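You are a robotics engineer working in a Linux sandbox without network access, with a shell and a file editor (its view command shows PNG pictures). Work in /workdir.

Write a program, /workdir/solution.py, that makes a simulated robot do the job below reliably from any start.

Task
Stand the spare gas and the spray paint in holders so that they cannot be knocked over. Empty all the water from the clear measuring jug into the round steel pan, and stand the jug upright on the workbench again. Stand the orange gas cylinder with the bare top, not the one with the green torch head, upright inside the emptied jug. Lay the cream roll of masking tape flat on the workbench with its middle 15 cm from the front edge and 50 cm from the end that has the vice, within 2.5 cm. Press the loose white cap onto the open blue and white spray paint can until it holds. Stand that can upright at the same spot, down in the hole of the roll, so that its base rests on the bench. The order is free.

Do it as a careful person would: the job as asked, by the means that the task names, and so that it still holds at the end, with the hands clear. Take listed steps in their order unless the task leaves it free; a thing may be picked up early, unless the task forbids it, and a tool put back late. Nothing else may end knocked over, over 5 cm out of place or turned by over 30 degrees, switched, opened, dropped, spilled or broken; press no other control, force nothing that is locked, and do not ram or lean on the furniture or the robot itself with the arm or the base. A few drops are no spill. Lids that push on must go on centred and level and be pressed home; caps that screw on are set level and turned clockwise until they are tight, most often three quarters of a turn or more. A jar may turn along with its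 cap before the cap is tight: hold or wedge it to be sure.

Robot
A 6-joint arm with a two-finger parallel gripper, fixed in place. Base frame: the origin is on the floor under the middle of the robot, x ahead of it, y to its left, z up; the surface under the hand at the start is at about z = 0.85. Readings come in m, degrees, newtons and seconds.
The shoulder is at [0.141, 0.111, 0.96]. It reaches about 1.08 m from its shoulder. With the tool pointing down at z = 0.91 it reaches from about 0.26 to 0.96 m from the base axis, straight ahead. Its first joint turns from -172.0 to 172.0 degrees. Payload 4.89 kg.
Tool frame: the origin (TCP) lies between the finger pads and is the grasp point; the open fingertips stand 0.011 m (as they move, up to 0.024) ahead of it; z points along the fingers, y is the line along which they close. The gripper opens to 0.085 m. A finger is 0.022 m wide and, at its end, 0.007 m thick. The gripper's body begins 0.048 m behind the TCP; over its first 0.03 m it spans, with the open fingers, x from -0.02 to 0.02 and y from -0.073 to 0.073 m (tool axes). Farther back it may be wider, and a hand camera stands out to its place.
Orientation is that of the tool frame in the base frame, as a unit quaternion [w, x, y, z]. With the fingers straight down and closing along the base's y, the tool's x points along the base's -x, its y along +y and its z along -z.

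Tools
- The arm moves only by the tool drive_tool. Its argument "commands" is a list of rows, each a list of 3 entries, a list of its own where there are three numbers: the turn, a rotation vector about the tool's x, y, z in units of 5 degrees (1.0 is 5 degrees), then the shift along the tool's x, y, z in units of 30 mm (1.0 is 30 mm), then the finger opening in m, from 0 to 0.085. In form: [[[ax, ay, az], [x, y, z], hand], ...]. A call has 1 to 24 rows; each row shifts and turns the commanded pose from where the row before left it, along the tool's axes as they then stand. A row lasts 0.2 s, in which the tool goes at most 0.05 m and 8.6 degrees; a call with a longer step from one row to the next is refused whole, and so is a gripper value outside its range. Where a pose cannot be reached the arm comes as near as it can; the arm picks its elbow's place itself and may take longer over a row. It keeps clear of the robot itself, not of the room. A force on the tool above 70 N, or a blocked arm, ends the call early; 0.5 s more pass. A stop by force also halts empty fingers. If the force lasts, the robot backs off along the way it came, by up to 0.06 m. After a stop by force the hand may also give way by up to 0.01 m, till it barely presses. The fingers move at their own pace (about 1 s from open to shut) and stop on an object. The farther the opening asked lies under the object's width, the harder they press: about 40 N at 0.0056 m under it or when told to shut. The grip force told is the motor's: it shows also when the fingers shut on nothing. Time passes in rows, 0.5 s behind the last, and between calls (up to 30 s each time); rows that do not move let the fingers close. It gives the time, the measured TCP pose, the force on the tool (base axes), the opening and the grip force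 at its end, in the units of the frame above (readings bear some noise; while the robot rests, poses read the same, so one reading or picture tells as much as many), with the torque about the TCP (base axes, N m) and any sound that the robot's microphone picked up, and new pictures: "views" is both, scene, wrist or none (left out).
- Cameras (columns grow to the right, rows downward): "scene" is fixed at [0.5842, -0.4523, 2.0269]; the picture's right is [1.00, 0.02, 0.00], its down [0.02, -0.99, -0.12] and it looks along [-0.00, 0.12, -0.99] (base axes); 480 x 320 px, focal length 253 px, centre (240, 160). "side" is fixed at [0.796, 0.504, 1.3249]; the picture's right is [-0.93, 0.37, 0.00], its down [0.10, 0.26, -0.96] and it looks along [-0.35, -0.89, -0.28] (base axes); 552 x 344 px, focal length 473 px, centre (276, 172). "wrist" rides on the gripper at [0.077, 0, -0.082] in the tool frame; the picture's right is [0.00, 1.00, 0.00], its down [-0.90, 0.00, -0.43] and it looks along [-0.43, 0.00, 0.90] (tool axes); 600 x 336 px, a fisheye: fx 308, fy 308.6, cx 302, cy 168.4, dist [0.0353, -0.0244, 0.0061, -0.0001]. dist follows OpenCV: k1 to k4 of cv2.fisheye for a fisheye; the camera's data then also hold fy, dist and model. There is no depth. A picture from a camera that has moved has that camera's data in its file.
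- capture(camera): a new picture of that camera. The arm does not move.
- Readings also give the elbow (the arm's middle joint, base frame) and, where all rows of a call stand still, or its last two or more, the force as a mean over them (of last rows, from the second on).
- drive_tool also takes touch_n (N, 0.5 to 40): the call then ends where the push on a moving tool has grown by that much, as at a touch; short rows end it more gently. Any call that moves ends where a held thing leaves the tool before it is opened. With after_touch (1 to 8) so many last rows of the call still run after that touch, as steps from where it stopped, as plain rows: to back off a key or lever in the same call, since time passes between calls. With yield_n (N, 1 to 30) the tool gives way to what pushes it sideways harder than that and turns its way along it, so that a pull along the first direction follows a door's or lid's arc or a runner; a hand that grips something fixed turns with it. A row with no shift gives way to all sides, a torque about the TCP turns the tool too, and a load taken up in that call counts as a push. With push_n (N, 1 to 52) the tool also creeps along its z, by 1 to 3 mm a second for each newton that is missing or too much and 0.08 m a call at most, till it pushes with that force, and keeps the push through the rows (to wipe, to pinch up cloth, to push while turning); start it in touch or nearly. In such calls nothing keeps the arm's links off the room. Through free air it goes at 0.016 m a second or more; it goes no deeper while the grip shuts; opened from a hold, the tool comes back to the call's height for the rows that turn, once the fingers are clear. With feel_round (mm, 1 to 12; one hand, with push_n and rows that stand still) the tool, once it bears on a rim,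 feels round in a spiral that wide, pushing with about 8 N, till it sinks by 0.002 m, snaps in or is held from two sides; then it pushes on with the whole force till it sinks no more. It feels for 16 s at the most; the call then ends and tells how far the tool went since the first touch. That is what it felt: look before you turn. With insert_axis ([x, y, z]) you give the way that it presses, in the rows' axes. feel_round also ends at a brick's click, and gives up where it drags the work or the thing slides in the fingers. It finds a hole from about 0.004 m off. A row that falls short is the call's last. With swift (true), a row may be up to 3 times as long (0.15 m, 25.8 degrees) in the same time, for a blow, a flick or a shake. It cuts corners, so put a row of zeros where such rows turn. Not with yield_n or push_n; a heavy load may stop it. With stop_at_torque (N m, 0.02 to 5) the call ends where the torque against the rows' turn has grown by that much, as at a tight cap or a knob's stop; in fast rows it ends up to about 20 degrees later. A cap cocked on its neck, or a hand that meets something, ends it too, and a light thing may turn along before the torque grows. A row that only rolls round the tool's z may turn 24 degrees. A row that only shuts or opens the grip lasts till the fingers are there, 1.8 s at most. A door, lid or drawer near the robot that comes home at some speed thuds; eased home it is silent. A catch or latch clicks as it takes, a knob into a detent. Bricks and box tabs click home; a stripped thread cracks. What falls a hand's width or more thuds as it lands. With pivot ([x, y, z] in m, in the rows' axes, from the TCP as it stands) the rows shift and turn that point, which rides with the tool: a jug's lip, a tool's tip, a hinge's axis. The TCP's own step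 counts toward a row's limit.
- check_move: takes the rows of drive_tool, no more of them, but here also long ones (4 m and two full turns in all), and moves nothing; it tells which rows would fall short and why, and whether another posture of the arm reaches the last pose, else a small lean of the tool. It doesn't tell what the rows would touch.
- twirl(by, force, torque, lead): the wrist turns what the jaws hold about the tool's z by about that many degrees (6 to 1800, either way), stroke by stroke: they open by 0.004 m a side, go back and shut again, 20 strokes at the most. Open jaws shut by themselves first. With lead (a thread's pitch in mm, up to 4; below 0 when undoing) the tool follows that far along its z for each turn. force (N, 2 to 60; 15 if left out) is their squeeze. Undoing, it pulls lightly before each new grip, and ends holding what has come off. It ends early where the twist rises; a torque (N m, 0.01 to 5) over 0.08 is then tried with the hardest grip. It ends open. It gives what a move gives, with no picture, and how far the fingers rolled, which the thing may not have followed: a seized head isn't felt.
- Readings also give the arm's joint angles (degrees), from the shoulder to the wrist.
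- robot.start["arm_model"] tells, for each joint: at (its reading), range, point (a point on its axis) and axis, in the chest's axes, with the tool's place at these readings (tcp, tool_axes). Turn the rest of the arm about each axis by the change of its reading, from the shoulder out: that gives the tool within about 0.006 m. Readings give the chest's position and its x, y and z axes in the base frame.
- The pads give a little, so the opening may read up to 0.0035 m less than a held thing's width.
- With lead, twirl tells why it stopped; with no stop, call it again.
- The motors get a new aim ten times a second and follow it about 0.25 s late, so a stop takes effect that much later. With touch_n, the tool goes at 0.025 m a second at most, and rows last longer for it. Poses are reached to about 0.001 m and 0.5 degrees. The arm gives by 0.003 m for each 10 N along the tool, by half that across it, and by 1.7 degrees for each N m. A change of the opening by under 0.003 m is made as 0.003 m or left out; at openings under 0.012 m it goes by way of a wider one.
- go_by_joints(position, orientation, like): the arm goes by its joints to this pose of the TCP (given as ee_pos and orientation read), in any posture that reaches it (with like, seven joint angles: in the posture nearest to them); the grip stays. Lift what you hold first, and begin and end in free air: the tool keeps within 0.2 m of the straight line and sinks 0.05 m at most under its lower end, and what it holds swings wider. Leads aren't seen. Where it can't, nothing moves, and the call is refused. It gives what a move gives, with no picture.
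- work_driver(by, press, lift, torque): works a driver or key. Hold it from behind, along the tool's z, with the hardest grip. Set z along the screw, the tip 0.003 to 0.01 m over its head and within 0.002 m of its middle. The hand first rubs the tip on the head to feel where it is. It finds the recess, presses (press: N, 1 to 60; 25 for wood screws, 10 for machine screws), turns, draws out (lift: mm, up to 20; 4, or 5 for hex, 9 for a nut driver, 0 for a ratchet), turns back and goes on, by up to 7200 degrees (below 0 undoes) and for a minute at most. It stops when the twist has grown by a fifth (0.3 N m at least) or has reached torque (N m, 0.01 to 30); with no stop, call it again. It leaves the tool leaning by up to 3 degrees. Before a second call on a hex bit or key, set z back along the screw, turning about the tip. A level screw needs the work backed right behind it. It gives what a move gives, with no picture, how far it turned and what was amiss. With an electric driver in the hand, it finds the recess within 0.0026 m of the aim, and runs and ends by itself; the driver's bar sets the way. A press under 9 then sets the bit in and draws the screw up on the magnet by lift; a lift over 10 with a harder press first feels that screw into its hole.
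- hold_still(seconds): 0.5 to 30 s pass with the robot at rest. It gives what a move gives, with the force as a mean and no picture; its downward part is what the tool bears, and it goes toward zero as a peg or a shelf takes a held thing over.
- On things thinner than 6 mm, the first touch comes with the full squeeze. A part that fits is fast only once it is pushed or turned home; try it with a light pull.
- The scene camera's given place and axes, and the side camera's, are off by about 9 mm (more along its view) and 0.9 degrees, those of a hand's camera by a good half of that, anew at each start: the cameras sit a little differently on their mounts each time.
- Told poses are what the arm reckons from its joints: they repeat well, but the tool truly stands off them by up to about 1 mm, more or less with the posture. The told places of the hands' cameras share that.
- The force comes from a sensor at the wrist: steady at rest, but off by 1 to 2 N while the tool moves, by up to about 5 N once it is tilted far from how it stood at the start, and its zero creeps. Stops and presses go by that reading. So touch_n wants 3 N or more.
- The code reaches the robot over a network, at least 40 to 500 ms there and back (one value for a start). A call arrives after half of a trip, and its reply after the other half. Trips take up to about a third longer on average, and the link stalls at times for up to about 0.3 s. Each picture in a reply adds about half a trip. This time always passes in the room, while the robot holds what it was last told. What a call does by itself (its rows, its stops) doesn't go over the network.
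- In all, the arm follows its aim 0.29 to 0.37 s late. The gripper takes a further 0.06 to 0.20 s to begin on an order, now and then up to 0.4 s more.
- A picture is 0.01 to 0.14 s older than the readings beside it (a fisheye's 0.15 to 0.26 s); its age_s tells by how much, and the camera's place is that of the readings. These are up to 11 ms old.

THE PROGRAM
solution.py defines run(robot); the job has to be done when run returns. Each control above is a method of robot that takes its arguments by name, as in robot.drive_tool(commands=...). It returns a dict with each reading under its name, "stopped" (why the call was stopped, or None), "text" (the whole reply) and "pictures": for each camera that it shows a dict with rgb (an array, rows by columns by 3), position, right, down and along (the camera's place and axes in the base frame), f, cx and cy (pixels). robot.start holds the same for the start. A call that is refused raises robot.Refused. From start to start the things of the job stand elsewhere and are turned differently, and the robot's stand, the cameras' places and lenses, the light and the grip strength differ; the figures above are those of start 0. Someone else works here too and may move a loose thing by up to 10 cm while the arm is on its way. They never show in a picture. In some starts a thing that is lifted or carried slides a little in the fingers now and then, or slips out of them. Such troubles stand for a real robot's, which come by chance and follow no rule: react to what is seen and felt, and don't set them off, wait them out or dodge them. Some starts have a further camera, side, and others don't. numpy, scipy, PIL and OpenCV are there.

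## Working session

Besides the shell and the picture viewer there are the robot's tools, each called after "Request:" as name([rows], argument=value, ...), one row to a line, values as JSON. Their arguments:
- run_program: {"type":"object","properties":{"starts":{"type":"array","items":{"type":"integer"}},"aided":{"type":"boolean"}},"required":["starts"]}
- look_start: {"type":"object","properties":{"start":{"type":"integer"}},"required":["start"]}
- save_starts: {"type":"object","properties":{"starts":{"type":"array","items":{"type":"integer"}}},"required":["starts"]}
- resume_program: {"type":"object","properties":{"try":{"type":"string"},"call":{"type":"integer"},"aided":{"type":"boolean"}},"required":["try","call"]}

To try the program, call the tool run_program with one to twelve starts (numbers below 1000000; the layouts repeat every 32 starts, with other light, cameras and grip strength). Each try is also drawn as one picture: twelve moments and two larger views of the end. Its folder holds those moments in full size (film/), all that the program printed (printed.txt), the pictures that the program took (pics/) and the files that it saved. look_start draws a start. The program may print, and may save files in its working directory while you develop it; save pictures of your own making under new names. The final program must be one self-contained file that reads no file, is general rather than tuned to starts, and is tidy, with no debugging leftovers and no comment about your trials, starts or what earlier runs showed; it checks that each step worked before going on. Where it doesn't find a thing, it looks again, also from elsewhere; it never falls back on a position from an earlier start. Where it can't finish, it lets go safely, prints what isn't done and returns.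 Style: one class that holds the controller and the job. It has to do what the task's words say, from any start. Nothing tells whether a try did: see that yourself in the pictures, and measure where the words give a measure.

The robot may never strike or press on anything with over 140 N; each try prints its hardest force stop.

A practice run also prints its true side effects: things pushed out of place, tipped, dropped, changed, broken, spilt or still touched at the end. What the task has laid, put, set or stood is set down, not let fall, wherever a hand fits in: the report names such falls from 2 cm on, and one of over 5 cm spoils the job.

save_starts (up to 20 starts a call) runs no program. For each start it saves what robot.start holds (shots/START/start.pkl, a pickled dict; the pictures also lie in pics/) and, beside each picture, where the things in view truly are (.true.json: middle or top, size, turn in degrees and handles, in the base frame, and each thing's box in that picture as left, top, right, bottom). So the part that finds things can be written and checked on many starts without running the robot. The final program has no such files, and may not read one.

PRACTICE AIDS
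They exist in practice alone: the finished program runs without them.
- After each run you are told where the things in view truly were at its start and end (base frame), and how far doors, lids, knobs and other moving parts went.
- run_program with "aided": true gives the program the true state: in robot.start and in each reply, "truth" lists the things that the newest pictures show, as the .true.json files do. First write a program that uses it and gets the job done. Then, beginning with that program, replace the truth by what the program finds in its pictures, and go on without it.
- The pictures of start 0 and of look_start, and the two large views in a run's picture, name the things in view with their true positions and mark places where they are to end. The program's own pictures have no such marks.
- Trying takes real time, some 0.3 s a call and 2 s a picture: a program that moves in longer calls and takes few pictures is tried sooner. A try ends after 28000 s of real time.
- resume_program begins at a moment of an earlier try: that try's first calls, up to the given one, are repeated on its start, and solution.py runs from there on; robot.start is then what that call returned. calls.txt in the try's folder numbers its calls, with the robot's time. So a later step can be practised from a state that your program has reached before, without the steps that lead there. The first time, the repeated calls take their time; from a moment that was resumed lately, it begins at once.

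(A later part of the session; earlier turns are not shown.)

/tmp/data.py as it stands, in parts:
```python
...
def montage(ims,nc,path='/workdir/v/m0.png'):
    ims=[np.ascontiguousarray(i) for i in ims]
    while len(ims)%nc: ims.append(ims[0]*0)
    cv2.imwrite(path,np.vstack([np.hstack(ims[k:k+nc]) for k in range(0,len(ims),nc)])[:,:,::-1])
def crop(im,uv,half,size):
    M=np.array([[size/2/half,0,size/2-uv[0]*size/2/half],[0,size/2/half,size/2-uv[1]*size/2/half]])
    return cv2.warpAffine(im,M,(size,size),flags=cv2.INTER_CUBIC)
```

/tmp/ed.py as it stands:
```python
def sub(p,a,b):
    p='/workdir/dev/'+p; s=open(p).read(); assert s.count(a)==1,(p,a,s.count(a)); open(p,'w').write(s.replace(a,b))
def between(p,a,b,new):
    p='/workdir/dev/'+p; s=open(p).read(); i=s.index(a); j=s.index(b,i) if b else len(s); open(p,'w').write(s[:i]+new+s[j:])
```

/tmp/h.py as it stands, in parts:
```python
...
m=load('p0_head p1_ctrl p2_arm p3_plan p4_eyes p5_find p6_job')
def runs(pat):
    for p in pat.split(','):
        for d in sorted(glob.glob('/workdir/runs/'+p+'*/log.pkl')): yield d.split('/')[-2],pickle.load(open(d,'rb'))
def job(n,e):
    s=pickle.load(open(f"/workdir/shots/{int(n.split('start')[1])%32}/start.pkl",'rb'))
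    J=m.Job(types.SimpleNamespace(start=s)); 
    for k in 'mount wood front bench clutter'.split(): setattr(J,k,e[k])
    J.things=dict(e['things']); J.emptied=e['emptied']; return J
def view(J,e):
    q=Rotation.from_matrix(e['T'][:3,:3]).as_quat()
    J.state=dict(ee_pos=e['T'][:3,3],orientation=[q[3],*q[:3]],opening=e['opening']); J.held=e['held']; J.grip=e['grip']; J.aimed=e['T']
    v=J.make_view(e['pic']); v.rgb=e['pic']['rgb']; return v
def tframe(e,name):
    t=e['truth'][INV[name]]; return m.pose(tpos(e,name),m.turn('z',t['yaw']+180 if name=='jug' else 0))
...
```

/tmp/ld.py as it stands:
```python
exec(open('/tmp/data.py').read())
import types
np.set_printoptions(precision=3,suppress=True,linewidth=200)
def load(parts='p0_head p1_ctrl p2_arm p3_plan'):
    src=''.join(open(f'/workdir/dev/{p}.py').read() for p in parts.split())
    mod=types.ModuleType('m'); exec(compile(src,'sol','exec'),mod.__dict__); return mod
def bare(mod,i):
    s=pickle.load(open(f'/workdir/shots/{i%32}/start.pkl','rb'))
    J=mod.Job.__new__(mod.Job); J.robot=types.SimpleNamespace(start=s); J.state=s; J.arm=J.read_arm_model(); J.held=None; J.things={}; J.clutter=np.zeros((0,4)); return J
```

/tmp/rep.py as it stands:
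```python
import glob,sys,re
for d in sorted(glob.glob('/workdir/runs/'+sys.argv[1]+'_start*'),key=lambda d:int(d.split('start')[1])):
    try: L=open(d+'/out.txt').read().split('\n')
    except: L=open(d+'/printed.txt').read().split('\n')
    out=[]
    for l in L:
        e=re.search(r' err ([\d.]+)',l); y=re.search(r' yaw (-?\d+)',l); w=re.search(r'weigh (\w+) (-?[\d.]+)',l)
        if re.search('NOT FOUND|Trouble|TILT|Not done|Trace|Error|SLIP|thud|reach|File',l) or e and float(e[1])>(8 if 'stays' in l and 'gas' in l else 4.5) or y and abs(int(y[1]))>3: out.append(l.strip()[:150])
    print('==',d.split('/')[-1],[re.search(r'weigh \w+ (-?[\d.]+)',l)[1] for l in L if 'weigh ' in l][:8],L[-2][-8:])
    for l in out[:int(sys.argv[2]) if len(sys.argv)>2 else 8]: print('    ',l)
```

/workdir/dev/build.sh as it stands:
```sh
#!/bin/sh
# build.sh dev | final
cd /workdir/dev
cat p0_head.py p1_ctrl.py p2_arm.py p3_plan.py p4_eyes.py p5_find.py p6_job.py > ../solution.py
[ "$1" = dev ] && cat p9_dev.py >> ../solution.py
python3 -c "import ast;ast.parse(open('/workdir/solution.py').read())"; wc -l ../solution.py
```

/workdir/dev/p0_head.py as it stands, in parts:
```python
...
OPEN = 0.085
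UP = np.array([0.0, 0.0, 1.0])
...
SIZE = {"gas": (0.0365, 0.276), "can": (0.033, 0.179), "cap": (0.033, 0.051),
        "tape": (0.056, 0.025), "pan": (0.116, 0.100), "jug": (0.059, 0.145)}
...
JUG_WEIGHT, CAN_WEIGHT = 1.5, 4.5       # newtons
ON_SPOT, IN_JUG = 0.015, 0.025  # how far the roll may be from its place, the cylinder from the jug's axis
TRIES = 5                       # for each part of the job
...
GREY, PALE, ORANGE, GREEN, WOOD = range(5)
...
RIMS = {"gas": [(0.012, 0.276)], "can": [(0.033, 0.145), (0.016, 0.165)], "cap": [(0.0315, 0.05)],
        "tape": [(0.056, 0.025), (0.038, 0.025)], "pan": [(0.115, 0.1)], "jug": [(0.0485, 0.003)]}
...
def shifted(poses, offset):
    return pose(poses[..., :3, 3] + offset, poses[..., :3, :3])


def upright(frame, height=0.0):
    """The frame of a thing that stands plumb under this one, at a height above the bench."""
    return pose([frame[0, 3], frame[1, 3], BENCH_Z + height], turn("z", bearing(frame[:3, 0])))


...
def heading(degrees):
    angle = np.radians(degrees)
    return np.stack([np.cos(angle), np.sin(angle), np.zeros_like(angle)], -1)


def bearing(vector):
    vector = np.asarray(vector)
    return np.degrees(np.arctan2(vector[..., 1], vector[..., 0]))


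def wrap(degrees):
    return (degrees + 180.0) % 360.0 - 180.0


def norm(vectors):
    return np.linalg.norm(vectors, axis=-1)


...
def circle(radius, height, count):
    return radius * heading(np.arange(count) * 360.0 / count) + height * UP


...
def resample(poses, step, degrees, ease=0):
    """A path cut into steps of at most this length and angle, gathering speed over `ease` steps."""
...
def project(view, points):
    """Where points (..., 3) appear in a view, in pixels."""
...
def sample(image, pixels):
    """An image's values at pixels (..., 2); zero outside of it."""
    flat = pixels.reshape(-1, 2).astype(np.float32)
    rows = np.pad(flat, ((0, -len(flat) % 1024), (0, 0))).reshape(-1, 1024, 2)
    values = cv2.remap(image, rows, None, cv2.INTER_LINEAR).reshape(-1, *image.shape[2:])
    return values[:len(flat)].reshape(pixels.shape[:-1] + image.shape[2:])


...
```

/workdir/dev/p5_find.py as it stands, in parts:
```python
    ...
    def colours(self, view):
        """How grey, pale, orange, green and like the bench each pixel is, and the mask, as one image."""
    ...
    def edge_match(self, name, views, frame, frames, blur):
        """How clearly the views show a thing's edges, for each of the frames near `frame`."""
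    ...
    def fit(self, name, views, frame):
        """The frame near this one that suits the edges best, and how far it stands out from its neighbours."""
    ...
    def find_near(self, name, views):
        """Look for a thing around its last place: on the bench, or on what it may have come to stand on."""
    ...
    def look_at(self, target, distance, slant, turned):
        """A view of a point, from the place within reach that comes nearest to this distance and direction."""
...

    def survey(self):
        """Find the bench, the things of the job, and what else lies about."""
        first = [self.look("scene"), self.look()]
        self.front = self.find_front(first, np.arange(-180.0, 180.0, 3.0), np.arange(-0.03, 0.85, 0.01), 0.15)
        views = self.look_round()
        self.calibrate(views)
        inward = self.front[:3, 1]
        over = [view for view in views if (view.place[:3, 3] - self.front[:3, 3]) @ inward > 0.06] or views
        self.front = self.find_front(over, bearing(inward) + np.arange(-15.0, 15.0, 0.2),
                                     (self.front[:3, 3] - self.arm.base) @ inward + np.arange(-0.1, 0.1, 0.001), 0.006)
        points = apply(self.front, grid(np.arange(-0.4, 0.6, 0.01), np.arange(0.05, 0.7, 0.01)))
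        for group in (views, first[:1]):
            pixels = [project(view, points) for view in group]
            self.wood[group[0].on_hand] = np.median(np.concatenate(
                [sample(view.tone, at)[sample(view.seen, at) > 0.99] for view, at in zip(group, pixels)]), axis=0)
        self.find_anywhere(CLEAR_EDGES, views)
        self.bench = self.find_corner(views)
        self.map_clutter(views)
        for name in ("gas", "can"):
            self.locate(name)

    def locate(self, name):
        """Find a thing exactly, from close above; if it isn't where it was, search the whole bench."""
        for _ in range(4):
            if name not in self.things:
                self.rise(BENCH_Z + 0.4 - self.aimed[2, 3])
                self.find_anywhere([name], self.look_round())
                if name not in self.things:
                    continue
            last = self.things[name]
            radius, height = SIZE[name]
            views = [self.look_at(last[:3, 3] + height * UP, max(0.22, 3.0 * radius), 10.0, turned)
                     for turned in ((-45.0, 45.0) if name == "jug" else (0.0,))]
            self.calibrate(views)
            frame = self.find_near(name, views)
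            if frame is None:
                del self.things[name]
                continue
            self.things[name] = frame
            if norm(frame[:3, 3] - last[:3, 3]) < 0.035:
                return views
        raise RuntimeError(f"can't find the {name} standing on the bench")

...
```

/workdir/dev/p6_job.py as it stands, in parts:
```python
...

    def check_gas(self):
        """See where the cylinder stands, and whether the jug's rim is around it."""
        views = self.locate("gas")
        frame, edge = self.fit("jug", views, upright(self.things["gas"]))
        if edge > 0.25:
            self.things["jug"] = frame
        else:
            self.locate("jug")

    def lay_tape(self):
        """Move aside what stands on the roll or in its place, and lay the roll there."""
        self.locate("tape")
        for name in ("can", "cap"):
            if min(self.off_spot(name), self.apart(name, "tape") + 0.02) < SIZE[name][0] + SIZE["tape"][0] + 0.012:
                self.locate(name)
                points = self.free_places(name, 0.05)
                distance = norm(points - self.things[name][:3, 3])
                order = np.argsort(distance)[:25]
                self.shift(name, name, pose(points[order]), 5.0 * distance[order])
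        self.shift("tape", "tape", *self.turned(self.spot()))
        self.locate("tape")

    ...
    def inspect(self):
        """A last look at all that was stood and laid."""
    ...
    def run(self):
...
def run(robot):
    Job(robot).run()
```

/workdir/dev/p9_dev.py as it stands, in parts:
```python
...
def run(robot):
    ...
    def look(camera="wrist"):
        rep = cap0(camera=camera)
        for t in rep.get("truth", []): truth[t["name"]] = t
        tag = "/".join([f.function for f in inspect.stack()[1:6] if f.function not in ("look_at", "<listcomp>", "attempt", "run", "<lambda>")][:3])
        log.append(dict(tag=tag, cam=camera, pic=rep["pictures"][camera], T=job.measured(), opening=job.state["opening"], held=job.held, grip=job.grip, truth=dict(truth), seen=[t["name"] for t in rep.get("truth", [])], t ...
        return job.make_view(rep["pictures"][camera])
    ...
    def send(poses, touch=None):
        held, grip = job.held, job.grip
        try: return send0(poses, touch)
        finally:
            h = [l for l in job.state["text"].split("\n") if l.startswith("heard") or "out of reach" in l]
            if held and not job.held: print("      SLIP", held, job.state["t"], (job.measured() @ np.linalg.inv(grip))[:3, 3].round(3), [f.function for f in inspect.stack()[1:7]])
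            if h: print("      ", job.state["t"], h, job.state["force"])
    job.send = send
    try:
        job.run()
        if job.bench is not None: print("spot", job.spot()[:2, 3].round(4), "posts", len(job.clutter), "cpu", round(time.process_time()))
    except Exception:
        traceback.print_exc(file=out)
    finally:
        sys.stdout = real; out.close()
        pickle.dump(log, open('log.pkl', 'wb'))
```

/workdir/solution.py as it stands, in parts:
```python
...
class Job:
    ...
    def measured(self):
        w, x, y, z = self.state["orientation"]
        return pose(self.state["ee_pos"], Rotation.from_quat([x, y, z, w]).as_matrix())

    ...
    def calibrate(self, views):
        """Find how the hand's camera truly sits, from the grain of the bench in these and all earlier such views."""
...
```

Request:
run_program(starts=[29,30,31,38,39,40,41,42,43,44,45,49], aided=true)

```text
start 29: the program ran to its end; ended at 398 s after 151 calls; force stops 0; side effects: none; picture: runs/015_start29/film.png
truly, at the start (base frame, m): measuring jug middle [0.644, -0.313, 0.922], turned 61.0 degrees; quench pan middle [0.648, -0.745, 0.9], turned 62.0 degrees; workbench top top [0.884, -0.389, 0.85], turned -135.0 degrees; gas cylinder middle [0.858, -0.12, 0.988], turned 27.0 degrees; masking tape middle [0.364, -0.838, 0.862], turned 51.0 degrees; spray can middle [0.46, -0.346, 0.939], turned -135.0 degrees; vice jaw middle [0.099, -0.622, 0.92], slid to 0.0 (shut 0.0, open 0.08); lid middle [0.283, -0.523, 0.876], turned -135.0 degrees; vice screw bar middle [0.046, -0.569, 0.896], turned to 0.0 degrees (shut 0.0, open 200.0)
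truly, at the end (base frame, m): measuring jug middle [0.651, -0.305, 0.922], turned 60.0 degrees; quench pan middle [0.648, -0.745, 0.9], turned 62.0 degrees; workbench top top [0.884, -0.389, 0.85], turned -135.0 degrees; gas cylinder middle [0.645, -0.319, 0.992], turned 30.0 degrees; masking tape middle [0.423, -0.494, 0.862], turned 142.0 degrees; spray can middle [0.423, -0.492, 0.939], turned -134.0 degrees; lid middle [0.423, -0.492, 1.023], turned -119.0 degrees; brazed steel bracket middle [0.901, -0.448, 0.94], turned -135.0 degrees
truly, parts that move: vice jaw slides from 0 (shut) to 80 (open) mm: 0 at the start, 0 to 0 on the way, 0 at the end; vice screw bar turns from 0 (shut) to 200 (open) degrees: 0 at the start, 0 to 0 on the way, 0 at the end

start 30: the program ran to its end; ended at 451 s after 177 calls; force stops 0; side effects: none; picture: runs/015_start30/film.png
truly, at the start (base frame, m): measuring jug middle [0.601, -0.223, 0.922], turned -100.0 degrees; quench pan middle [0.559, -0.75, 0.9], turned 109.0 degrees; workbench top top [0.813, -0.318, 0.85], turned -135.0 degrees; gas cylinder middle [0.704, 0.037, 0.988], turned -87.0 degrees; masking tape middle [0.495, -0.411, 0.862], turned -20.0 degrees; spray can middle [0.394, -0.217, 0.939], turned -122.0 degrees; vice jaw middle [0.028, -0.551, 0.92], slid to 0.0 (shut 0.0, open 0.08); lid middle [0.212, -0.453, 0.876], turned -135.0 degrees; vice screw bar middle [-0.025, -0.498, 0.896], turned to 0.0 degrees (shut 0.0, open 200.0)
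truly, at the end (base frame, m): measuring jug middle [0.584, -0.15, 0.922], turned 61.0 degrees; quench pan middle [0.559, -0.75, 0.9], turned 109.0 degrees; workbench top top [0.813, -0.318, 0.85], turned -135.0 degrees; gas cylinder middle [0.577, -0.166, 0.992], turned -102.0 degrees; masking tape middle [0.354, -0.424, 0.862], turned -20.0 degrees; spray can middle [0.353, -0.424, 0.939], turned -122.0 degrees; lid middle [0.353, -0.424, 1.023], turned -120.0 degrees
truly, parts that move: vice jaw slides from 0 (shut) to 80 (open) mm: 0 at the start, 0 to 0 on the way, 0 at the end; vice screw bar turns from 0 (shut) to 200 (open) degrees: 0 at the start, 0 to 0 on the way, 0 at the end

start 31: the program ran to its end; ended at 1651 s after 664 calls; force stops 0; side effects: none; picture: runs/015_start31/film.png
truly, at the start (base frame, m): measuring jug middle [0.764, -0.13, 0.922], turned 39.0 degrees; quench pan middle [0.655, -0.673, 0.9], turned -138.0 degrees; workbench top top [0.849, -0.283, 0.85], turned -135.0 degrees; gas cylinder middle [0.484, -0.129, 0.988], turned -112.0 degrees; masking tape middle [0.337, -0.74, 0.862], turned -38.0 degrees; spray can middle [0.562, -0.424, 0.939], turned -128.0 degrees; lid middle [0.248, -0.417, 0.876], turned -135.0 degrees; vice jaw middle [0.063, -0.516, 0.92], slid to 0.0 (shut 0.0, open 0.08); vice screw bar middle [0.011, -0.463, 0.896], turned to 0.0 degrees (shut 0.0, open 200.0)
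truly, at the end (base frame, m): measuring jug middle [0.746, -0.029, 0.922], turned 61.0 degrees; quench pan middle [0.655, -0.673, 0.9], turned -138.0 degrees; workbench top top [0.849, -0.283, 0.85], turned -135.0 degrees; gas cylinder middle [0.739, -0.043, 0.992], turned -142.0 degrees; masking tape middle [0.389, -0.388, 0.862], turned -24.0 degrees; spray can middle [0.389, -0.387, 0.939], turned -128.0 degrees; lid middle [0.389, -0.387, 1.023], turned -120.0 degrees
truly, parts that move: vice jaw slides from 0 (shut) to 80 (open) mm: 0 at the start, 0 to 0 on the way, 0 at the end; vice screw bar turns from 0 (shut) to 200 (open) degrees: 0 at the start, 0 to 0 on the way, 0 at the end

start 38: the program ran to its end; ended at 404 s after 164 calls; force stops 0; side effects: none; picture: runs/015_start38/film.png
truly, at the start (base frame, m): measuring jug middle [0.58, -0.247, 0.922], turned 159.0 degrees; quench pan middle [0.651, -0.671, 0.9], turned 134.0 degrees; workbench top top [0.849, -0.353, 0.85], turned -135.0 degrees; gas cylinder middle [0.746, -0.03, 0.988], turned 96.0 degrees; masking tape middle [0.268, -0.736, 0.862], turned 49.0 degrees; spray can middle [0.529, -0.512, 0.939], turned 2.0 degrees; lid middle [0.248, -0.488, 0.876], turned -135.0 degrees; vice jaw middle [0.063, -0.587, 0.92], slid to 0.0 (shut 0.0, open 0.08); vice screw bar middle [0.011, -0.534, 0.896], turned to 0.0 degrees (shut 0.0, open 200.0)
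truly, at the end (base frame, m): measuring jug middle [0.574, -0.265, 0.922], turned -161.0 degrees; quench pan middle [0.651, -0.671, 0.9], turned 134.0 degrees; workbench top top [0.849, -0.353, 0.85], turned -135.0 degrees; gas cylinder middle [0.591, -0.262, 0.992], turned 81.0 degrees; masking tape middle [0.39, -0.457, 0.862], turned 64.0 degrees; spray can middle [0.39, -0.456, 0.939], turned 2.0 degrees; lid middle [0.39, -0.456, 1.023], turned -119.0 degrees
truly, parts that move: vice jaw slides from 0 (shut) to 80 (open) mm: 0 at the start, 0 to 0 on the way, 0 at the end; vice screw bar turns from 0 (shut) to 200 (open) degrees: 0 at the start, 0 to 0 on the way, 0 at the end

start 39: the program ran to its end; ended at 407 s after 164 calls; force stops 0; side effects: none; picture: runs/015_start39/film.png
truly, at the start (base frame, m): measuring jug middle [0.486, -0.162, 0.922], turned -152.0 degrees; quench pan middle [0.596, -0.602, 0.9], turned -61.0 degrees; workbench top top [0.813, -0.318, 0.85], turned -135.0 degrees; gas cylinder middle [0.791, -0.092, 0.988], turned 25.0 degrees; masking tape middle [0.343, -0.698, 0.862], turned -68.0 degrees; spray can middle [0.582, -0.285, 0.939], turned 133.0 degrees; lid middle [0.212, -0.453, 0.876], turned -135.0 degrees; vice jaw middle [0.028, -0.551, 0.92], slid to 0.0 (shut 0.0, open 0.08)
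truly, at the end (base frame, m): measuring jug middle [0.625, -0.101, 0.922], turned -143.0 degrees; quench pan middle [0.596, -0.602, 0.9], turned -61.0 degrees; workbench top top [0.813, -0.318, 0.85], turned -135.0 degrees; gas cylinder middle [0.64, -0.093, 0.992], turned -50.0 degrees; masking tape middle [0.356, -0.424, 0.862], turned -56.0 degrees; spray can middle [0.357, -0.424, 0.939], turned 118.0 degrees
truly, parts that move: vice jaw slides from 0 (shut) to 80 (open) mm: 0 at the start, 0 to 0 on the way, 0 at the end; vice screw bar turns from 0 (shut) to 200 (open) degrees: 0 at the start, 0 to 0 on the way, 0 at the end

start 40: the program ran to its end; ended at 455 s after 177 calls; force stops 0; side effects: none; picture: runs/015_start40/film.png
truly, at the start (base frame, m): measuring jug middle [0.586, -0.199, 0.922], turned -29.0 degrees; quench pan middle [0.634, -0.776, 0.9], turned 15.0 degrees; workbench top top [0.778, -0.353, 0.85], turned -135.0 degrees; gas cylinder middle [0.642, 0.016, 0.988], turned 92.0 degrees; masking tape middle [0.347, -0.404, 0.862], turned 72.0 degrees; spray can middle [0.453, -0.508, 0.939], turned 123.0 degrees
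truly, at the end (base frame, m): measuring jug middle [0.599, -0.235, 0.922], turned -101.0 degrees; quench pan middle [0.634, -0.776, 0.9], turned 15.0 degrees; workbench top top [0.778, -0.353, 0.85], turned -135.0 degrees; gas cylinder middle [0.604, -0.22, 0.992], turned 76.0 degrees; masking tape middle [0.321, -0.447, 0.862], turned 87.0 degrees; spray can middle [0.319, -0.446, 0.939], turned 123.0 degrees; brazed steel bracket middle [0.795, -0.413, 0.94], turned -135.0 degrees; welding magnet middle [0.816, -0.409, 0.925], turned -135.0 degrees; lid middle [0.319, -0.446, 1.023], turned -136.0 degrees
truly, parts that move: vice jaw slides from 0 (shut) to 80 (open) mm: 0 at the start, 0 to 0 on the way, 0 at the end; vice screw bar turns from 0 (shut) to 200 (open) degrees: 0 at the start, 0 to 0 on the way, 0 at the end

start 41: the program ran to its end; ended at 396 s after 148 calls; force stops 0; side effects: none; picture: runs/015_start41/film.png
truly, at the start (base frame, m): measuring jug middle [0.58, -0.219, 0.922], turned -115.0 degrees; quench pan middle [0.68, -0.73, 0.9], turned 87.0 degrees; workbench top top [0.884, -0.389, 0.85], turned -135.0 degrees; gas cylinder middle [0.833, -0.247, 0.988], turned 68.0 degrees; masking tape middle [0.32, -0.801, 0.862], turned -56.0 degrees; spray can middle [0.651, -0.46, 0.939], turned 140.0 degrees
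truly, at the end (base frame, m): measuring jug middle [0.633, -0.242, 0.922], turned -140.0 degrees; quench pan middle [0.68, -0.73, 0.9], turned 87.0 degrees; workbench top top [0.884, -0.389, 0.85], turned -135.0 degrees; gas cylinder middle [0.648, -0.231, 0.992], turned 83.0 degrees; masking tape middle [0.427, -0.496, 0.862], turned -40.0 degrees; spray can middle [0.425, -0.494, 0.939], turned 125.0 degrees; lid middle [0.425, -0.494, 1.023], turned -120.0 degrees
truly, parts that move: vice jaw slides from 0 (shut) to 80 (open) mm: 0 at the start, 0 to 0 on the way, 0 at the end; vice screw bar turns from 0 (shut) to 200 (open) degrees: 0 at the start, 0 to 0 on the way, 0 at the end

start 42: the program ran to its end; ended at 429 s after 163 calls; force stops 0; side effects: none; picture: runs/015_start42/film.png
truly, at the start (base frame, m): measuring jug middle [0.518, -0.308, 0.922], turned -130.0 degrees; quench pan middle [0.552, -0.58, 0.9], turned -135.0 degrees; workbench top top [0.778, -0.353, 0.85], turned -135.0 degrees; gas cylinder middle [0.699, -0.254, 0.988], turned 72.0 degrees; masking tape middle [0.427, -0.752, 0.862], turned 107.0 degrees; spray can middle [0.395, -0.225, 0.939], turned 37.0 degrees
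truly, at the end (base frame, m): measuring jug middle [0.516, -0.318, 0.922], turned -100.0 degrees; quench pan middle [0.552, -0.58, 0.9], turned -135.0 degrees; workbench top top [0.778, -0.353, 0.85], turned -135.0 degrees; gas cylinder middle [0.518, -0.305, 0.992], turned 57.0 degrees; masking tape middle [0.317, -0.459, 0.862], turned 76.0 degrees; spray can middle [0.315, -0.459, 0.939], turned 22.0 degrees; lid middle [0.315, -0.459, 1.023], turned -120.0 degrees; brazed steel bracket middle [0.795, -0.413, 0.94], turned -135.0 degrees
truly, parts that move: vice jaw slides from 0 (shut) to 80 (open) mm: 0 at the start, 0 to 0 on the way, 0 at the end; vice screw bar turns from 0 (shut) to 200 (open) degrees: 0 at the start, 0 to 0 on the way, 0 at the end

start 43: the program ran to its end; ended at 459 s after 162 calls; force stops 0; side effects: none; picture: runs/015_start43/film.png
truly, at the start (base frame, m): measuring jug middle [0.653, -0.21, 0.922], turned -116.0 degrees; quench pan middle [0.563, -0.721, 0.9], turned -147.0 degrees; workbench top top [0.849, -0.354, 0.85], turned -135.0 degrees; gas cylinder middle [0.696, -0.009, 0.988], turned 23.0 degrees; masking tape middle [0.271, -0.684, 0.862], turned 148.0 degrees; spray can middle [0.49, -0.363, 0.939], turned 128.0 degrees; vice jaw middle [0.063, -0.587, 0.92], slid to 0.0 (shut 0.0, open 0.08); lid middle [0.247, -0.488, 0.876], turned -135.0 degrees; vice screw bar middle [0.01, -0.534, 0.896], turned to 0.0 degrees (shut 0.0, open 200.0)
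truly, at the end (base frame, m): measuring jug middle [0.639, -0.206, 0.922], turned -142.0 degrees; quench pan middle [0.563, -0.721, 0.9], turned -147.0 degrees; workbench top top [0.849, -0.354, 0.85], turned -135.0 degrees; gas cylinder middle [0.652, -0.199, 0.992], turned 9.0 degrees; masking tape middle [0.389, -0.458, 0.862], turned -120.0 degrees; spray can middle [0.387, -0.458, 0.939], turned 129.0 degrees; lid middle [0.387, -0.458, 1.023], turned -119.0 degrees
truly, parts that move: vice jaw slides from 0 (shut) to 80 (open) mm: 0 at the start, 0 to 0 on the way, 0 at the end; vice screw bar turns from 0 (shut) to 200 (open) degrees: 0 at the start, 0 to 0 on the way, 0 at the end

start 44: the program ran to its end; ended at 363 s after 148 calls; force stops 0; side effects: none; picture: runs/015_start44/film.png
truly, at the start (base frame, m): measuring jug middle [0.62, -0.23, 0.922], turned 84.0 degrees; quench pan middle [0.534, -0.705, 0.9], turned -131.0 degrees; workbench top top [0.813, -0.318, 0.85], turned -135.0 degrees; gas cylinder middle [0.77, -0.045, 0.988], turned 5.0 degrees; masking tape middle [0.272, -0.788, 0.862], turned 155.0 degrees; spray can middle [0.431, -0.313, 0.939], turned 33.0 degrees
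truly, at the end (base frame, m): measuring jug middle [0.624, -0.236, 0.922], turned 59.0 degrees; quench pan middle [0.534, -0.705, 0.9], turned -131.0 degrees; workbench top top [0.813, -0.318, 0.85], turned -135.0 degrees; gas cylinder middle [0.616, -0.254, 0.992], turned -10.0 degrees; masking tape middle [0.352, -0.426, 0.862], turned -161.0 degrees; spray can middle [0.352, -0.426, 0.939], turned 33.0 degrees; lid middle [0.352, -0.426, 1.023], turned -116.0 degrees; brazed steel bracket middle [0.831, -0.377, 0.94], turned -135.0 degrees; welding magnet middle [0.851, -0.373, 0.925], turned -135.0 degrees; fire brick middle [0.82, -0.379, 0.882], turned -156.0 degrees
truly, parts that move: vice jaw slides from 0 (shut) to 80 (open) mm: 0 at the start, 0 to 0 on the way, 0 at the end; vice screw bar turns from 0 (shut) to 200 (open) degrees: 0 at the start, 0 to 0 on the way, 0 at the end

start 45: the program ran to its end; ended at 430 s after 163 calls; force stops 0; side effects: none; picture: runs/015_start45/film.png
truly, at the start (base frame, m): measuring jug middle [0.577, -0.235, 0.922], turned 180.0 degrees; quench pan middle [0.738, -0.72, 0.9], turned 154.0 degrees; workbench top top [0.884, -0.389, 0.85], turned -135.0 degrees; gas cylinder middle [0.734, -0.11, 0.988], turned 96.0 degrees; masking tape middle [0.434, -0.835, 0.862], turned 50.0 degrees; spray can middle [0.469, -0.364, 0.939], turned 103.0 degrees
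truly, at the end (base frame, m): measuring jug middle [0.611, -0.263, 0.922], turned 62.0 degrees; quench pan middle [0.738, -0.72, 0.9], turned 154.0 degrees; workbench top top [0.884, -0.389, 0.85], turned -135.0 degrees; gas cylinder middle [0.604, -0.278, 0.992], turned 96.0 degrees; masking tape middle [0.424, -0.495, 0.862], turned 170.0 degrees; spray can middle [0.423, -0.495, 0.939], turned 72.0 degrees; lid middle [0.423, -0.495, 1.023], turned -119.0 degrees
truly, parts that move: vice jaw slides from 0 (shut) to 80 (open) mm: 0 at the start, 0 to 0 on the way, 0 at the end; vice screw bar turns from 0 (shut) to 200 (open) degrees: 0 at the start, 0 to 0 on the way, 0 at the end

start 49: the program ran to its end; ended at 370 s after 147 calls; force stops 0; side effects: none; picture: runs/015_start49/film.png
truly, at the start (base frame, m): measuring jug middle [0.546, 0.237, 0.922], turned -82.0 degrees; quench pan middle [0.897, 0.019, 0.9], turned -78.0 degrees; gas cylinder middle [0.466, 0.435, 0.988], turned -93.0 degrees; masking tape middle [0.617, -0.225, 0.862], turned -83.0 degrees; spray can middle [0.358, 0.344, 0.939], turned 140.0 degrees
truly, at the end (base frame, m): measuring jug middle [0.581, 0.27, 0.922], turned -40.0 degrees; quench pan middle [0.897, 0.019, 0.9], turned -78.0 degrees; workbench top top [0.7, 0.4, 0.85], turned -90.0 degrees; gas cylinder middle [0.572, 0.281, 0.992], turned -78.0 degrees; masking tape middle [0.451, 0.001, 0.862], turned -68.0 degrees; spray can middle [0.45, 0.001, 0.939], turned 111.0 degrees; brazed steel bracket middle [0.754, 0.37, 0.94], turned -90.0 degrees; lid middle [0.45, 0.001, 1.023], turned -74.0 degrees; welding magnet middle [0.766, 0.388, 0.925], turned -90.0 degrees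; fire brick middle [0.748, 0.362, 0.882], turned -111.0 degrees
truly, parts that move: vice jaw slides from 0 (shut) to 80 (open) mm: 0 at the start, 0 to 0 on the way, 0 at the end; vice screw bar turns from 0 (shut) to 200 (open) degrees: 0 at the start, 0 to 0 on the way, 0 at the end
```

```bash
cd /workdir && python3 /tmp/rep.py 015 10
```

```text
== 015_start29 ['6.8', '4.6', '0.2', '5.3'] 2 cpu 46
== 015_start30 ['7.6', '6.3', '1.8', '1.3', '2.3', '4.6'] 2 cpu 54
== 015_start31 ['6.9', '6.1', '1.5', '5.1']  cpu 336
     [40] 443.8 locate/check_gas/inspect jug NOT FOUND
     [46] 474.0 look_round/locate/check_gas jug [0.1384, -1.0046, 0.85] e0.38 c0.22 err 1133.8 yaw 27
     [48] 486.4 locate/check_gas/inspect jug NOT FOUND
     [54] 515.4 look_round/locate/check_gas jug NOT FOUND
     [60] 543.7 look_round/locate/check_gas jug NOT FOUND
     Trouble: can't find the jug standing on the bench
     [67] 583.6 look_round/locate/empty_jug jug NOT FOUND
     [73] 614.7 look_round/locate/empty_jug jug NOT FOUND
     [79] 643.4 look_round/locate/empty_jug jug NOT FOUND
     [85] 677.3 look_round/locate/empty_jug jug NOT FOUND
== 015_start38 ['5.5', '4.5', '0.7', '4.7'] 2 cpu 63
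== 015_start39 ['6.5', '6.1', '0.8', '4.7'] 0 cpu 63
== 015_start40 ['7.1', '6.8', '1.6', '4.8'] 6 cpu 84
     SLIP tape 309.7 [ 0.346 -0.402  0.89 ] ['follow', 'move', 'take', 'take_for', 'shift', 'lay_tape']
     Trouble: the tape slipped out of the fingers
     SLIP tape 339.0 [ 0.319 -0.459  0.891] ['follow', 'travel', 'carry', 'shift', 'lay_tape', 'attempt']
     Trouble: the tape slipped out of the fingers
== 015_start41 ['5.3', '5.3', '0.6', '4.8'] 0 cpu 50
== 015_start42 ['6.7', '5.5', '0.9', '4.6'] 7 cpu 54
     [7] 22.3 look_round/survey pan [0.5482, -0.5769, 0.85] e0.99 c0.89 err 4.9
== 015_start43 ['7.3', '6.9', '2.9', '2.4', '3.0', '5.1'] 0 cpu 64
== 015_start44 ['7.8', '6.8', '1.5', '5.4'] 7 cpu 54
== 015_start45 ['7.1', '7.5', '2.7', '4.7'] 9 cpu 66
== 015_start49 ['6.3', '6.8', '1.5', '4.6'] 7 cpu 71
```

```bash
cat > /tmp/a8.py <<'EOF'
exec(open('/tmp/h.py').read())
ims=[]
for n,L in runs(sys.argv[1]):
    s=n
    for i,e in enumerate(L[:48]):
        if not e['tag'].startswith('locate/check_gas') or i+1<len(L) and L[i+1]['tag']==e['tag'] or L[i-1]['tag']==e['tag']: continue
        J=job(n,e); v=view(J,e); G=m.upright(tframe(e,'gas')); T=tframe(e,'jug')
        f,ed=J.fit('jug',[v],G)
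        e2=J.edge_match('jug',[v],T,T[None],.0004)[0]-np.median(J.edge_match('jug',[v],T,m.shifted(T,m.circle(.012,0,12)),.0004))
        s+=f" | {i} e{ed:.2f} err{1000*m.norm(f[:3,3]-T[:3,3]):.0f} yaw{m.wrap(m.bearing(f[:3,0])-m.bearing(T[:3,0])):.0f}"
        if ed<.33: ims.append(crop(v.rgb,m.project(v,T[:3,3]+[0,0,.14]),95,300))
    # no jug: gas standing free
    e=[e for e in L if e['tag'].startswith('locate/stand_gas')][-1]; J=job(n,e); v=view(J,e); f,ed=J.fit('jug',[v],m.upright(tframe(e,'gas')))
    print(s,f' || free e{ed:.2f}')
montage(ims[:10],5)
EOF
python3 /tmp/a8.py 014,015
```

```text
014_start2 | 30 e0.48 err1 yaw-3 | 47 e0.49 err1 yaw-3  || free e0.25
014_start20 | 22 e0.42 err4 yaw-0 | 41 e0.38 err4 yaw-0  || free e0.33
014_start21 | 30 e0.43 err0 yaw-1 | 47 e0.40 err1 yaw-2  || free e0.26
014_start22 | 20 e0.40 err2 yaw0 | 36 e0.45 err2 yaw0  || free e0.37
014_start23 | 22 e0.30 err7 yaw1 | 38 e0.40 err18 yaw7  || free e0.15
014_start24 | 25 e0.50 err1 yaw-1 | 41 e0.51 err2 yaw-1  || free e0.22
014_start25 | 28 e0.34 err9 yaw-4 | 44 e0.33 err10 yaw-7  || free e0.31
014_start26 | 20 e0.59 err0 yaw1 | 36 e0.56 err1 yaw2  || free e0.19
014_start27 | 32 e0.57 err2 yaw-2  || free e0.08
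014_start28 | 33 e0.39 err2 yaw5  || free e0.26
014_start3 | 22 e0.33 err6 yaw-165 | 39 e0.38 err3 yaw1  || free e0.12
014_start5 | 22 e0.51 err2 yaw3 | 42 e0.48 err3 yaw3  || free e0.09
015_start29 | 20 e0.31 err7 yaw0 | 36 e0.32 err8 yaw1  || free e0.14
015_start30 | 23 e0.49 err1 yaw-2 | 39 e0.48 err2 yaw-2  || free e0.31
015_start31 | 22 e0.31 err12 yaw-101  || free e0.00
015_start38 | 22 e0.54 err1 yaw0 | 38 e0.58 err0 yaw0  || free e0.26
015_start39 | 22 e0.55 err1 yaw0 | 38 e0.54 err2 yaw0  || free e0.30
015_start40 | 22 e0.67 err1 yaw1 | 42 e0.66 err1 yaw1  || free e0.36
015_start41 | 20 e0.39 err1 yaw-1 | 36 e0.38 err1 yaw-1  || free e0.15
015_start42 | 22 e0.50 err2 yaw1 | 38 e0.45 err1 yaw0  || free e0.13
015_start43 | 21 e0.47 err2 yaw12 | 37 e0.47 err1 yaw-1  || free e0.23
015_start44 | 20 e0.55 err2 yaw-3 | 36 e0.55 err1 yaw-3  || free e0.23
015_start45 | 22 e0.63 err1 yaw1 | 38 e0.60 err1 yaw2  || free e0.24
015_start49 | 20 e0.67 err1 yaw0 | 36 e0.66 err1 yaw0  || free e0.28
```

```bash
cat > /tmp/a9.py <<'EOF'
exec(open('/tmp/h.py').read())
m.RIMS['jug']=[]
A=[];B=[];ims=[]
for n,L in runs(sys.argv[1]):
    for i,e in enumerate(L[:48]):
        if not e['tag'].startswith('locate/check_gas') or i+1<len(L) and L[i+1]['tag']==e['tag'] or L[i-1]['tag']==e['tag']: continue
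        J=job(n,e); v=view(J,e); G=m.upright(tframe(e,'gas')); T=tframe(e,'jug')
        f,ed=J.fit('jug',[v],G); A.append((round(float(ed),2),int(1000*m.norm(f[:3,3]-T[:3,3]))))
        if ed<.4: ims.append(crop(v.rgb,m.project(v,T[:3,3]+[0,0,.14]),95,300))
    e=[e for e in L if e['tag'].startswith('locate/stand_gas')][-1]; J=job(n,e); v=view(J,e); f,ed=J.fit('jug',[v],m.upright(tframe(e,'gas'))); B.append(round(float(ed),2))
print(sorted(A)); print(sorted(B)); montage(ims[:5],5)
EOF
python3 /tmp/a9.py 014,015
```

```text
[(0.29, 11), (0.37, 0), (0.37, 3), (0.37, 14), (0.38, 1), (0.38, 3), (0.38, 7), (0.38, 7), (0.38, 8), (0.38, 14), (0.39, 3), (0.39, 4), (0.4, 4), (0.4, 6), (0.41, 10), (0.42, 10), (0.44, 4), (0.45, 3), (0.48, 1), (0.5, 6), (0.51, 3), (0.52, 1), (0.54, 6), (0.56, 1), (0.56, 1), (0.56, 1), (0.57, 1), (0.57, 1), (0.58, 0), (0.58, 1), (0.58, 1), (0.6, 1), (0.61, 1), (0.61, 2), (0.62, 0), (0.63, 1), (0.66, 0), (0.68, 0), (0.68, 1), (0.75, 0), (0.75, 0), (0.75, 1), (0.77, 0), (0.78, 1), (0.79, 1)]
[0.0, 0.03, 0.07, 0.18, 0.19, 0.22, 0.24, 0.24, 0.26, 0.28, 0.28, 0.28, 0.3, 0.33, 0.35, 0.36, 0.36, 0.36, 0.39, 0.42, 0.42, 0.42, 0.42, 0.46]
```

View /workdir/v/m0.png

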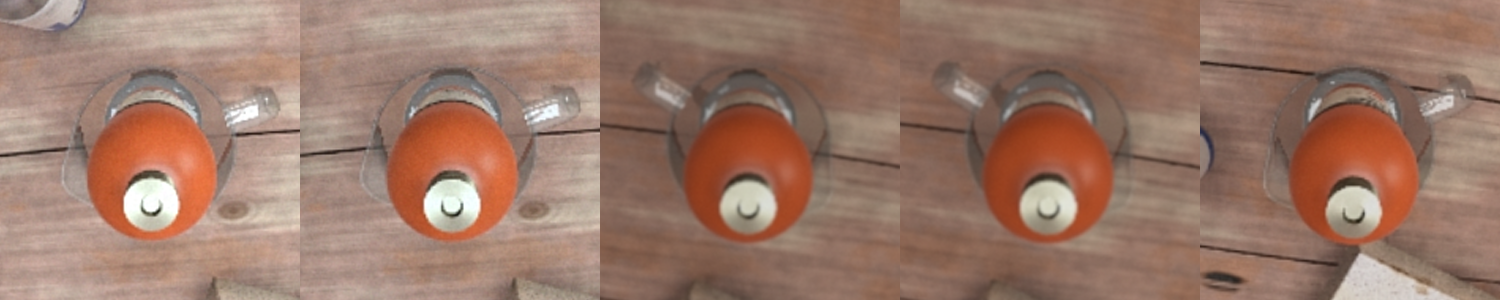

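```bash
cat > /tmp/a10.py <<'EOF'
exec(open('/tmp/h.py').read())
A=[];B=[]
def ring(J,v,G):
    az=m.bearing(v.place[:3,3]-G[:3,3])+np.arange(-40.,41,10)
    out=[]
    for r in (.041,.044,.047):
        c=m.sample(J.colours(v),m.project(v,G[:3,3]+r*m.heading(az)+.004*m.UP)).mean(0); out.append(c[m.GREY])
    return round(float(np.mean(out)),2)
for n,L in runs(sys.argv[1]):
    for i,e in enumerate(L[:48]):
        if not e['tag'].startswith('locate/check_gas') or i+1<len(L) and L[i+1]['tag']==e['tag'] or L[i-1]['tag']==e['tag']: continue
        J=job(n,e); v=view(J,e); A.append(ring(J,v,J.find_near('gas',[v])))
    for e in [e for e in L if e['tag'].startswith('locate/stand_gas')][-1:]+[L[8]]:
        J=job(n,e); v=view(J,e); B.append(ring(J,v,J.find_near('gas',[v])))
print(sorted(A)); print(sorted(B))
EOF
python3 /tmp/a10.py 014,015
```

```text
Traceback (most recent call last):
  File "/tmp/a10.py", line 14, in <module>
    J=job(n,e); v=view(J,e); B.append(ring(J,v,J.find_near('gas',[v])))
                                      ~~~~^^^^^^^^^^^^^^^^^^^^^^^^^^^^
  File "/tmp/a10.py", line 4, in ring
    az=m.bearing(v.place[:3,3]-G[:3,3])+np.arange(-40.,41,10)
                               ~^^^^^^
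TypeError: 'NoneType' object is not subscriptable
```

```bash
sed -i 's/^def ring(J,v,G):/def ring(J,v,G):\n    if G is None: print("none",n,e["tag"],e["t"],J.things["gas"][:3,3],tpos(e,"gas")); return -1/' /tmp/a10.py; python3 /tmp/a10.py 014,015
```

```text
none 015_start31 locate/stand_gas 1136.7 [ 0.74  -0.043  0.85 ] [ 0.739 -0.043  0.854]
[0.09, 0.11, 0.17, 0.24, 0.45, 0.53, 0.55, 0.63, 0.64, 0.65, 0.68, 0.68, 0.7, 0.71, 0.72, 0.73, 0.73, 0.73, 0.74, 0.74, 0.76, 0.77, 0.77, 0.78, 0.79, 0.8, 0.8, 0.82, 0.82, 0.82, 0.83, 0.87, 0.88, 0.88, 0.89, 0.89, 0.9, 0.9, 0.91, 0.91, 0.92, 0.94, 0.94, 0.95, 0.95]
[-1, 0.0, 0.0, 0.0, 0.0, 0.0, 0.0, 0.0, 0.0, 0.0, 0.0, 0.0, 0.0, 0.0, 0.0, 0.0, 0.0, 0.0, 0.0, 0.0, 0.0, 0.0, 0.0, 0.0, 0.0, 0.0, 0.0, 0.0, 0.0, 0.0, 0.0, 0.0, 0.0, 0.0, 0.0, 0.0, 0.0, 0.0, 0.0, 0.0, 0.0, 0.0, 0.0, 0.06, 0.07, 0.07, 0.1, 0.48]
```

```bash
cd /workdir && python3 - <<'EOF'
exec(open('/tmp/ed.py').read())
between('p6_job.py','    def check_gas(self):','    def lay_tape(','''    def check_gas(self):
        """See where the cylinder stands. If no jug's floor shows round its foot, look for the jug beside it."""
        view = self.locate("gas")[0]
        foot = self.things["gas"][:3, 3]
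        ring = foot + 0.044 * heading(bearing(view.place[:3, 3] - foot) + np.arange(-40.0, 41.0, 10.0))
        if sample(self.colours(view), project(view, ring))[:, GREY].mean() < 0.3:
            frame = self.find_near("jug", self.look_over("jug"))
            if frame is not None and norm(frame[:3, 3] - foot) > 0.08:
                self.things["jug"] = frame

''')
sub('p5_find.py','''            radius, height = SIZE[name]
            views = [self.look_at(last[:3, 3] + height * UP, max(0.22, 3.0 * radius), 10.0, turned)
                     for turned in ((-45.0, 45.0) if name == "jug" else (0.0,))]
            self.calibrate(views)
''','''            views = self.look_over(name)
''')
sub('p5_find.py','''    def survey(self):''','''    def look_over(self, name):
        """Views from close above a thing's last place."""
        radius, height = SIZE[name]
        views = [self.look_at(self.things[name][:3, 3] + height * UP, max(0.22, 3.0 * radius), 10.0, turned)
                 for turned in ((-45.0, 45.0) if name == "jug" else (0.0,))]
        self.calibrate(views)
        return views

    def survey(self):''')
sub('p0_head.py','ON_SPOT, IN_JUG = 0.015, 0.025','ON_SPOT, IN_JUG = 0.012, 0.025')
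sub('p9_dev.py','("look_at", "<listcomp>",','("look_at", "look_over", "<listcomp>",')
sub('p9_dev.py','''    try:
        job.run()''','''    if "rig" in globals(): rig(job, robot)
    try:
        job.run()''')
EOF
cat > dev/p9_drop.py <<'EOF'

def rig(job, robot):
    """dev only: let things fall on purpose, to practise recoveries"""
    global TRIES
    TRIES = DROP_TRIES
    rng = np.random.default_rng(int(abs(robot.start["pictures"]["wrist"]["rgb"].astype(int).sum())) % 100000)
    job.emptied = SKIP_POUR
    todo = set(DROP)
    follow0 = job.follow
    def follow(path, step=0.04, degrees=8.0, *a, **k):
        import inspect
        if job.held in todo and inspect.stack()[1].function == "travel" and (job.held != "jug" or job.emptied):
            name = job.held; todo.discard(name)
            rows = resample(np.concatenate([[job.aimed], path]), step, degrees, 2)
            cut = max(1, int(len(rows) * rng.uniform(*DROP_AT)))
            while cut > 20:
                job.send(rows[:15]); rows = rows[15:]; cut -= 15
            part = rows[:cut + 2]
            steps = np.linalg.inv(np.concatenate([[job.aimed], part[:-1]])) @ part
            turns = Rotation.from_matrix(steps[:, :3, :3]).as_rotvec(degrees=True) / 5.0
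            wide = min(OPEN, job.state["opening"] + 0.008)
            job.state = robot.drive_tool(commands=[[t.tolist(), s.tolist(), 0.0 if i < cut - 2 else wide] for i, (t, s) in enumerate(zip(turns, steps[:, :3, 3] / 0.03))])
            job.aimed = job.measured(); job.held = None
            at = job.aimed @ np.linalg.inv(job.grip); job.things[name] = upright(at)
            job.state = robot.hold_still(seconds=1.0)
            print("      SLIP(made)", name, job.state["t"], at[:3, 3].round(3))
            raise RuntimeError(f"the {name} slipped out of the fingers")
        return follow0(path, step, degrees, *a, **k)
    job.follow = follow
EOF
dev/build.sh dev; (cat dev/p9_drop.py; echo 'DROP, DROP_AT, DROP_TRIES, SKIP_POUR = ("gas", "can", "cap"), (0.1, 1.0), 1, True') >> solution.py
```

```text
1283 ../solution.py
```

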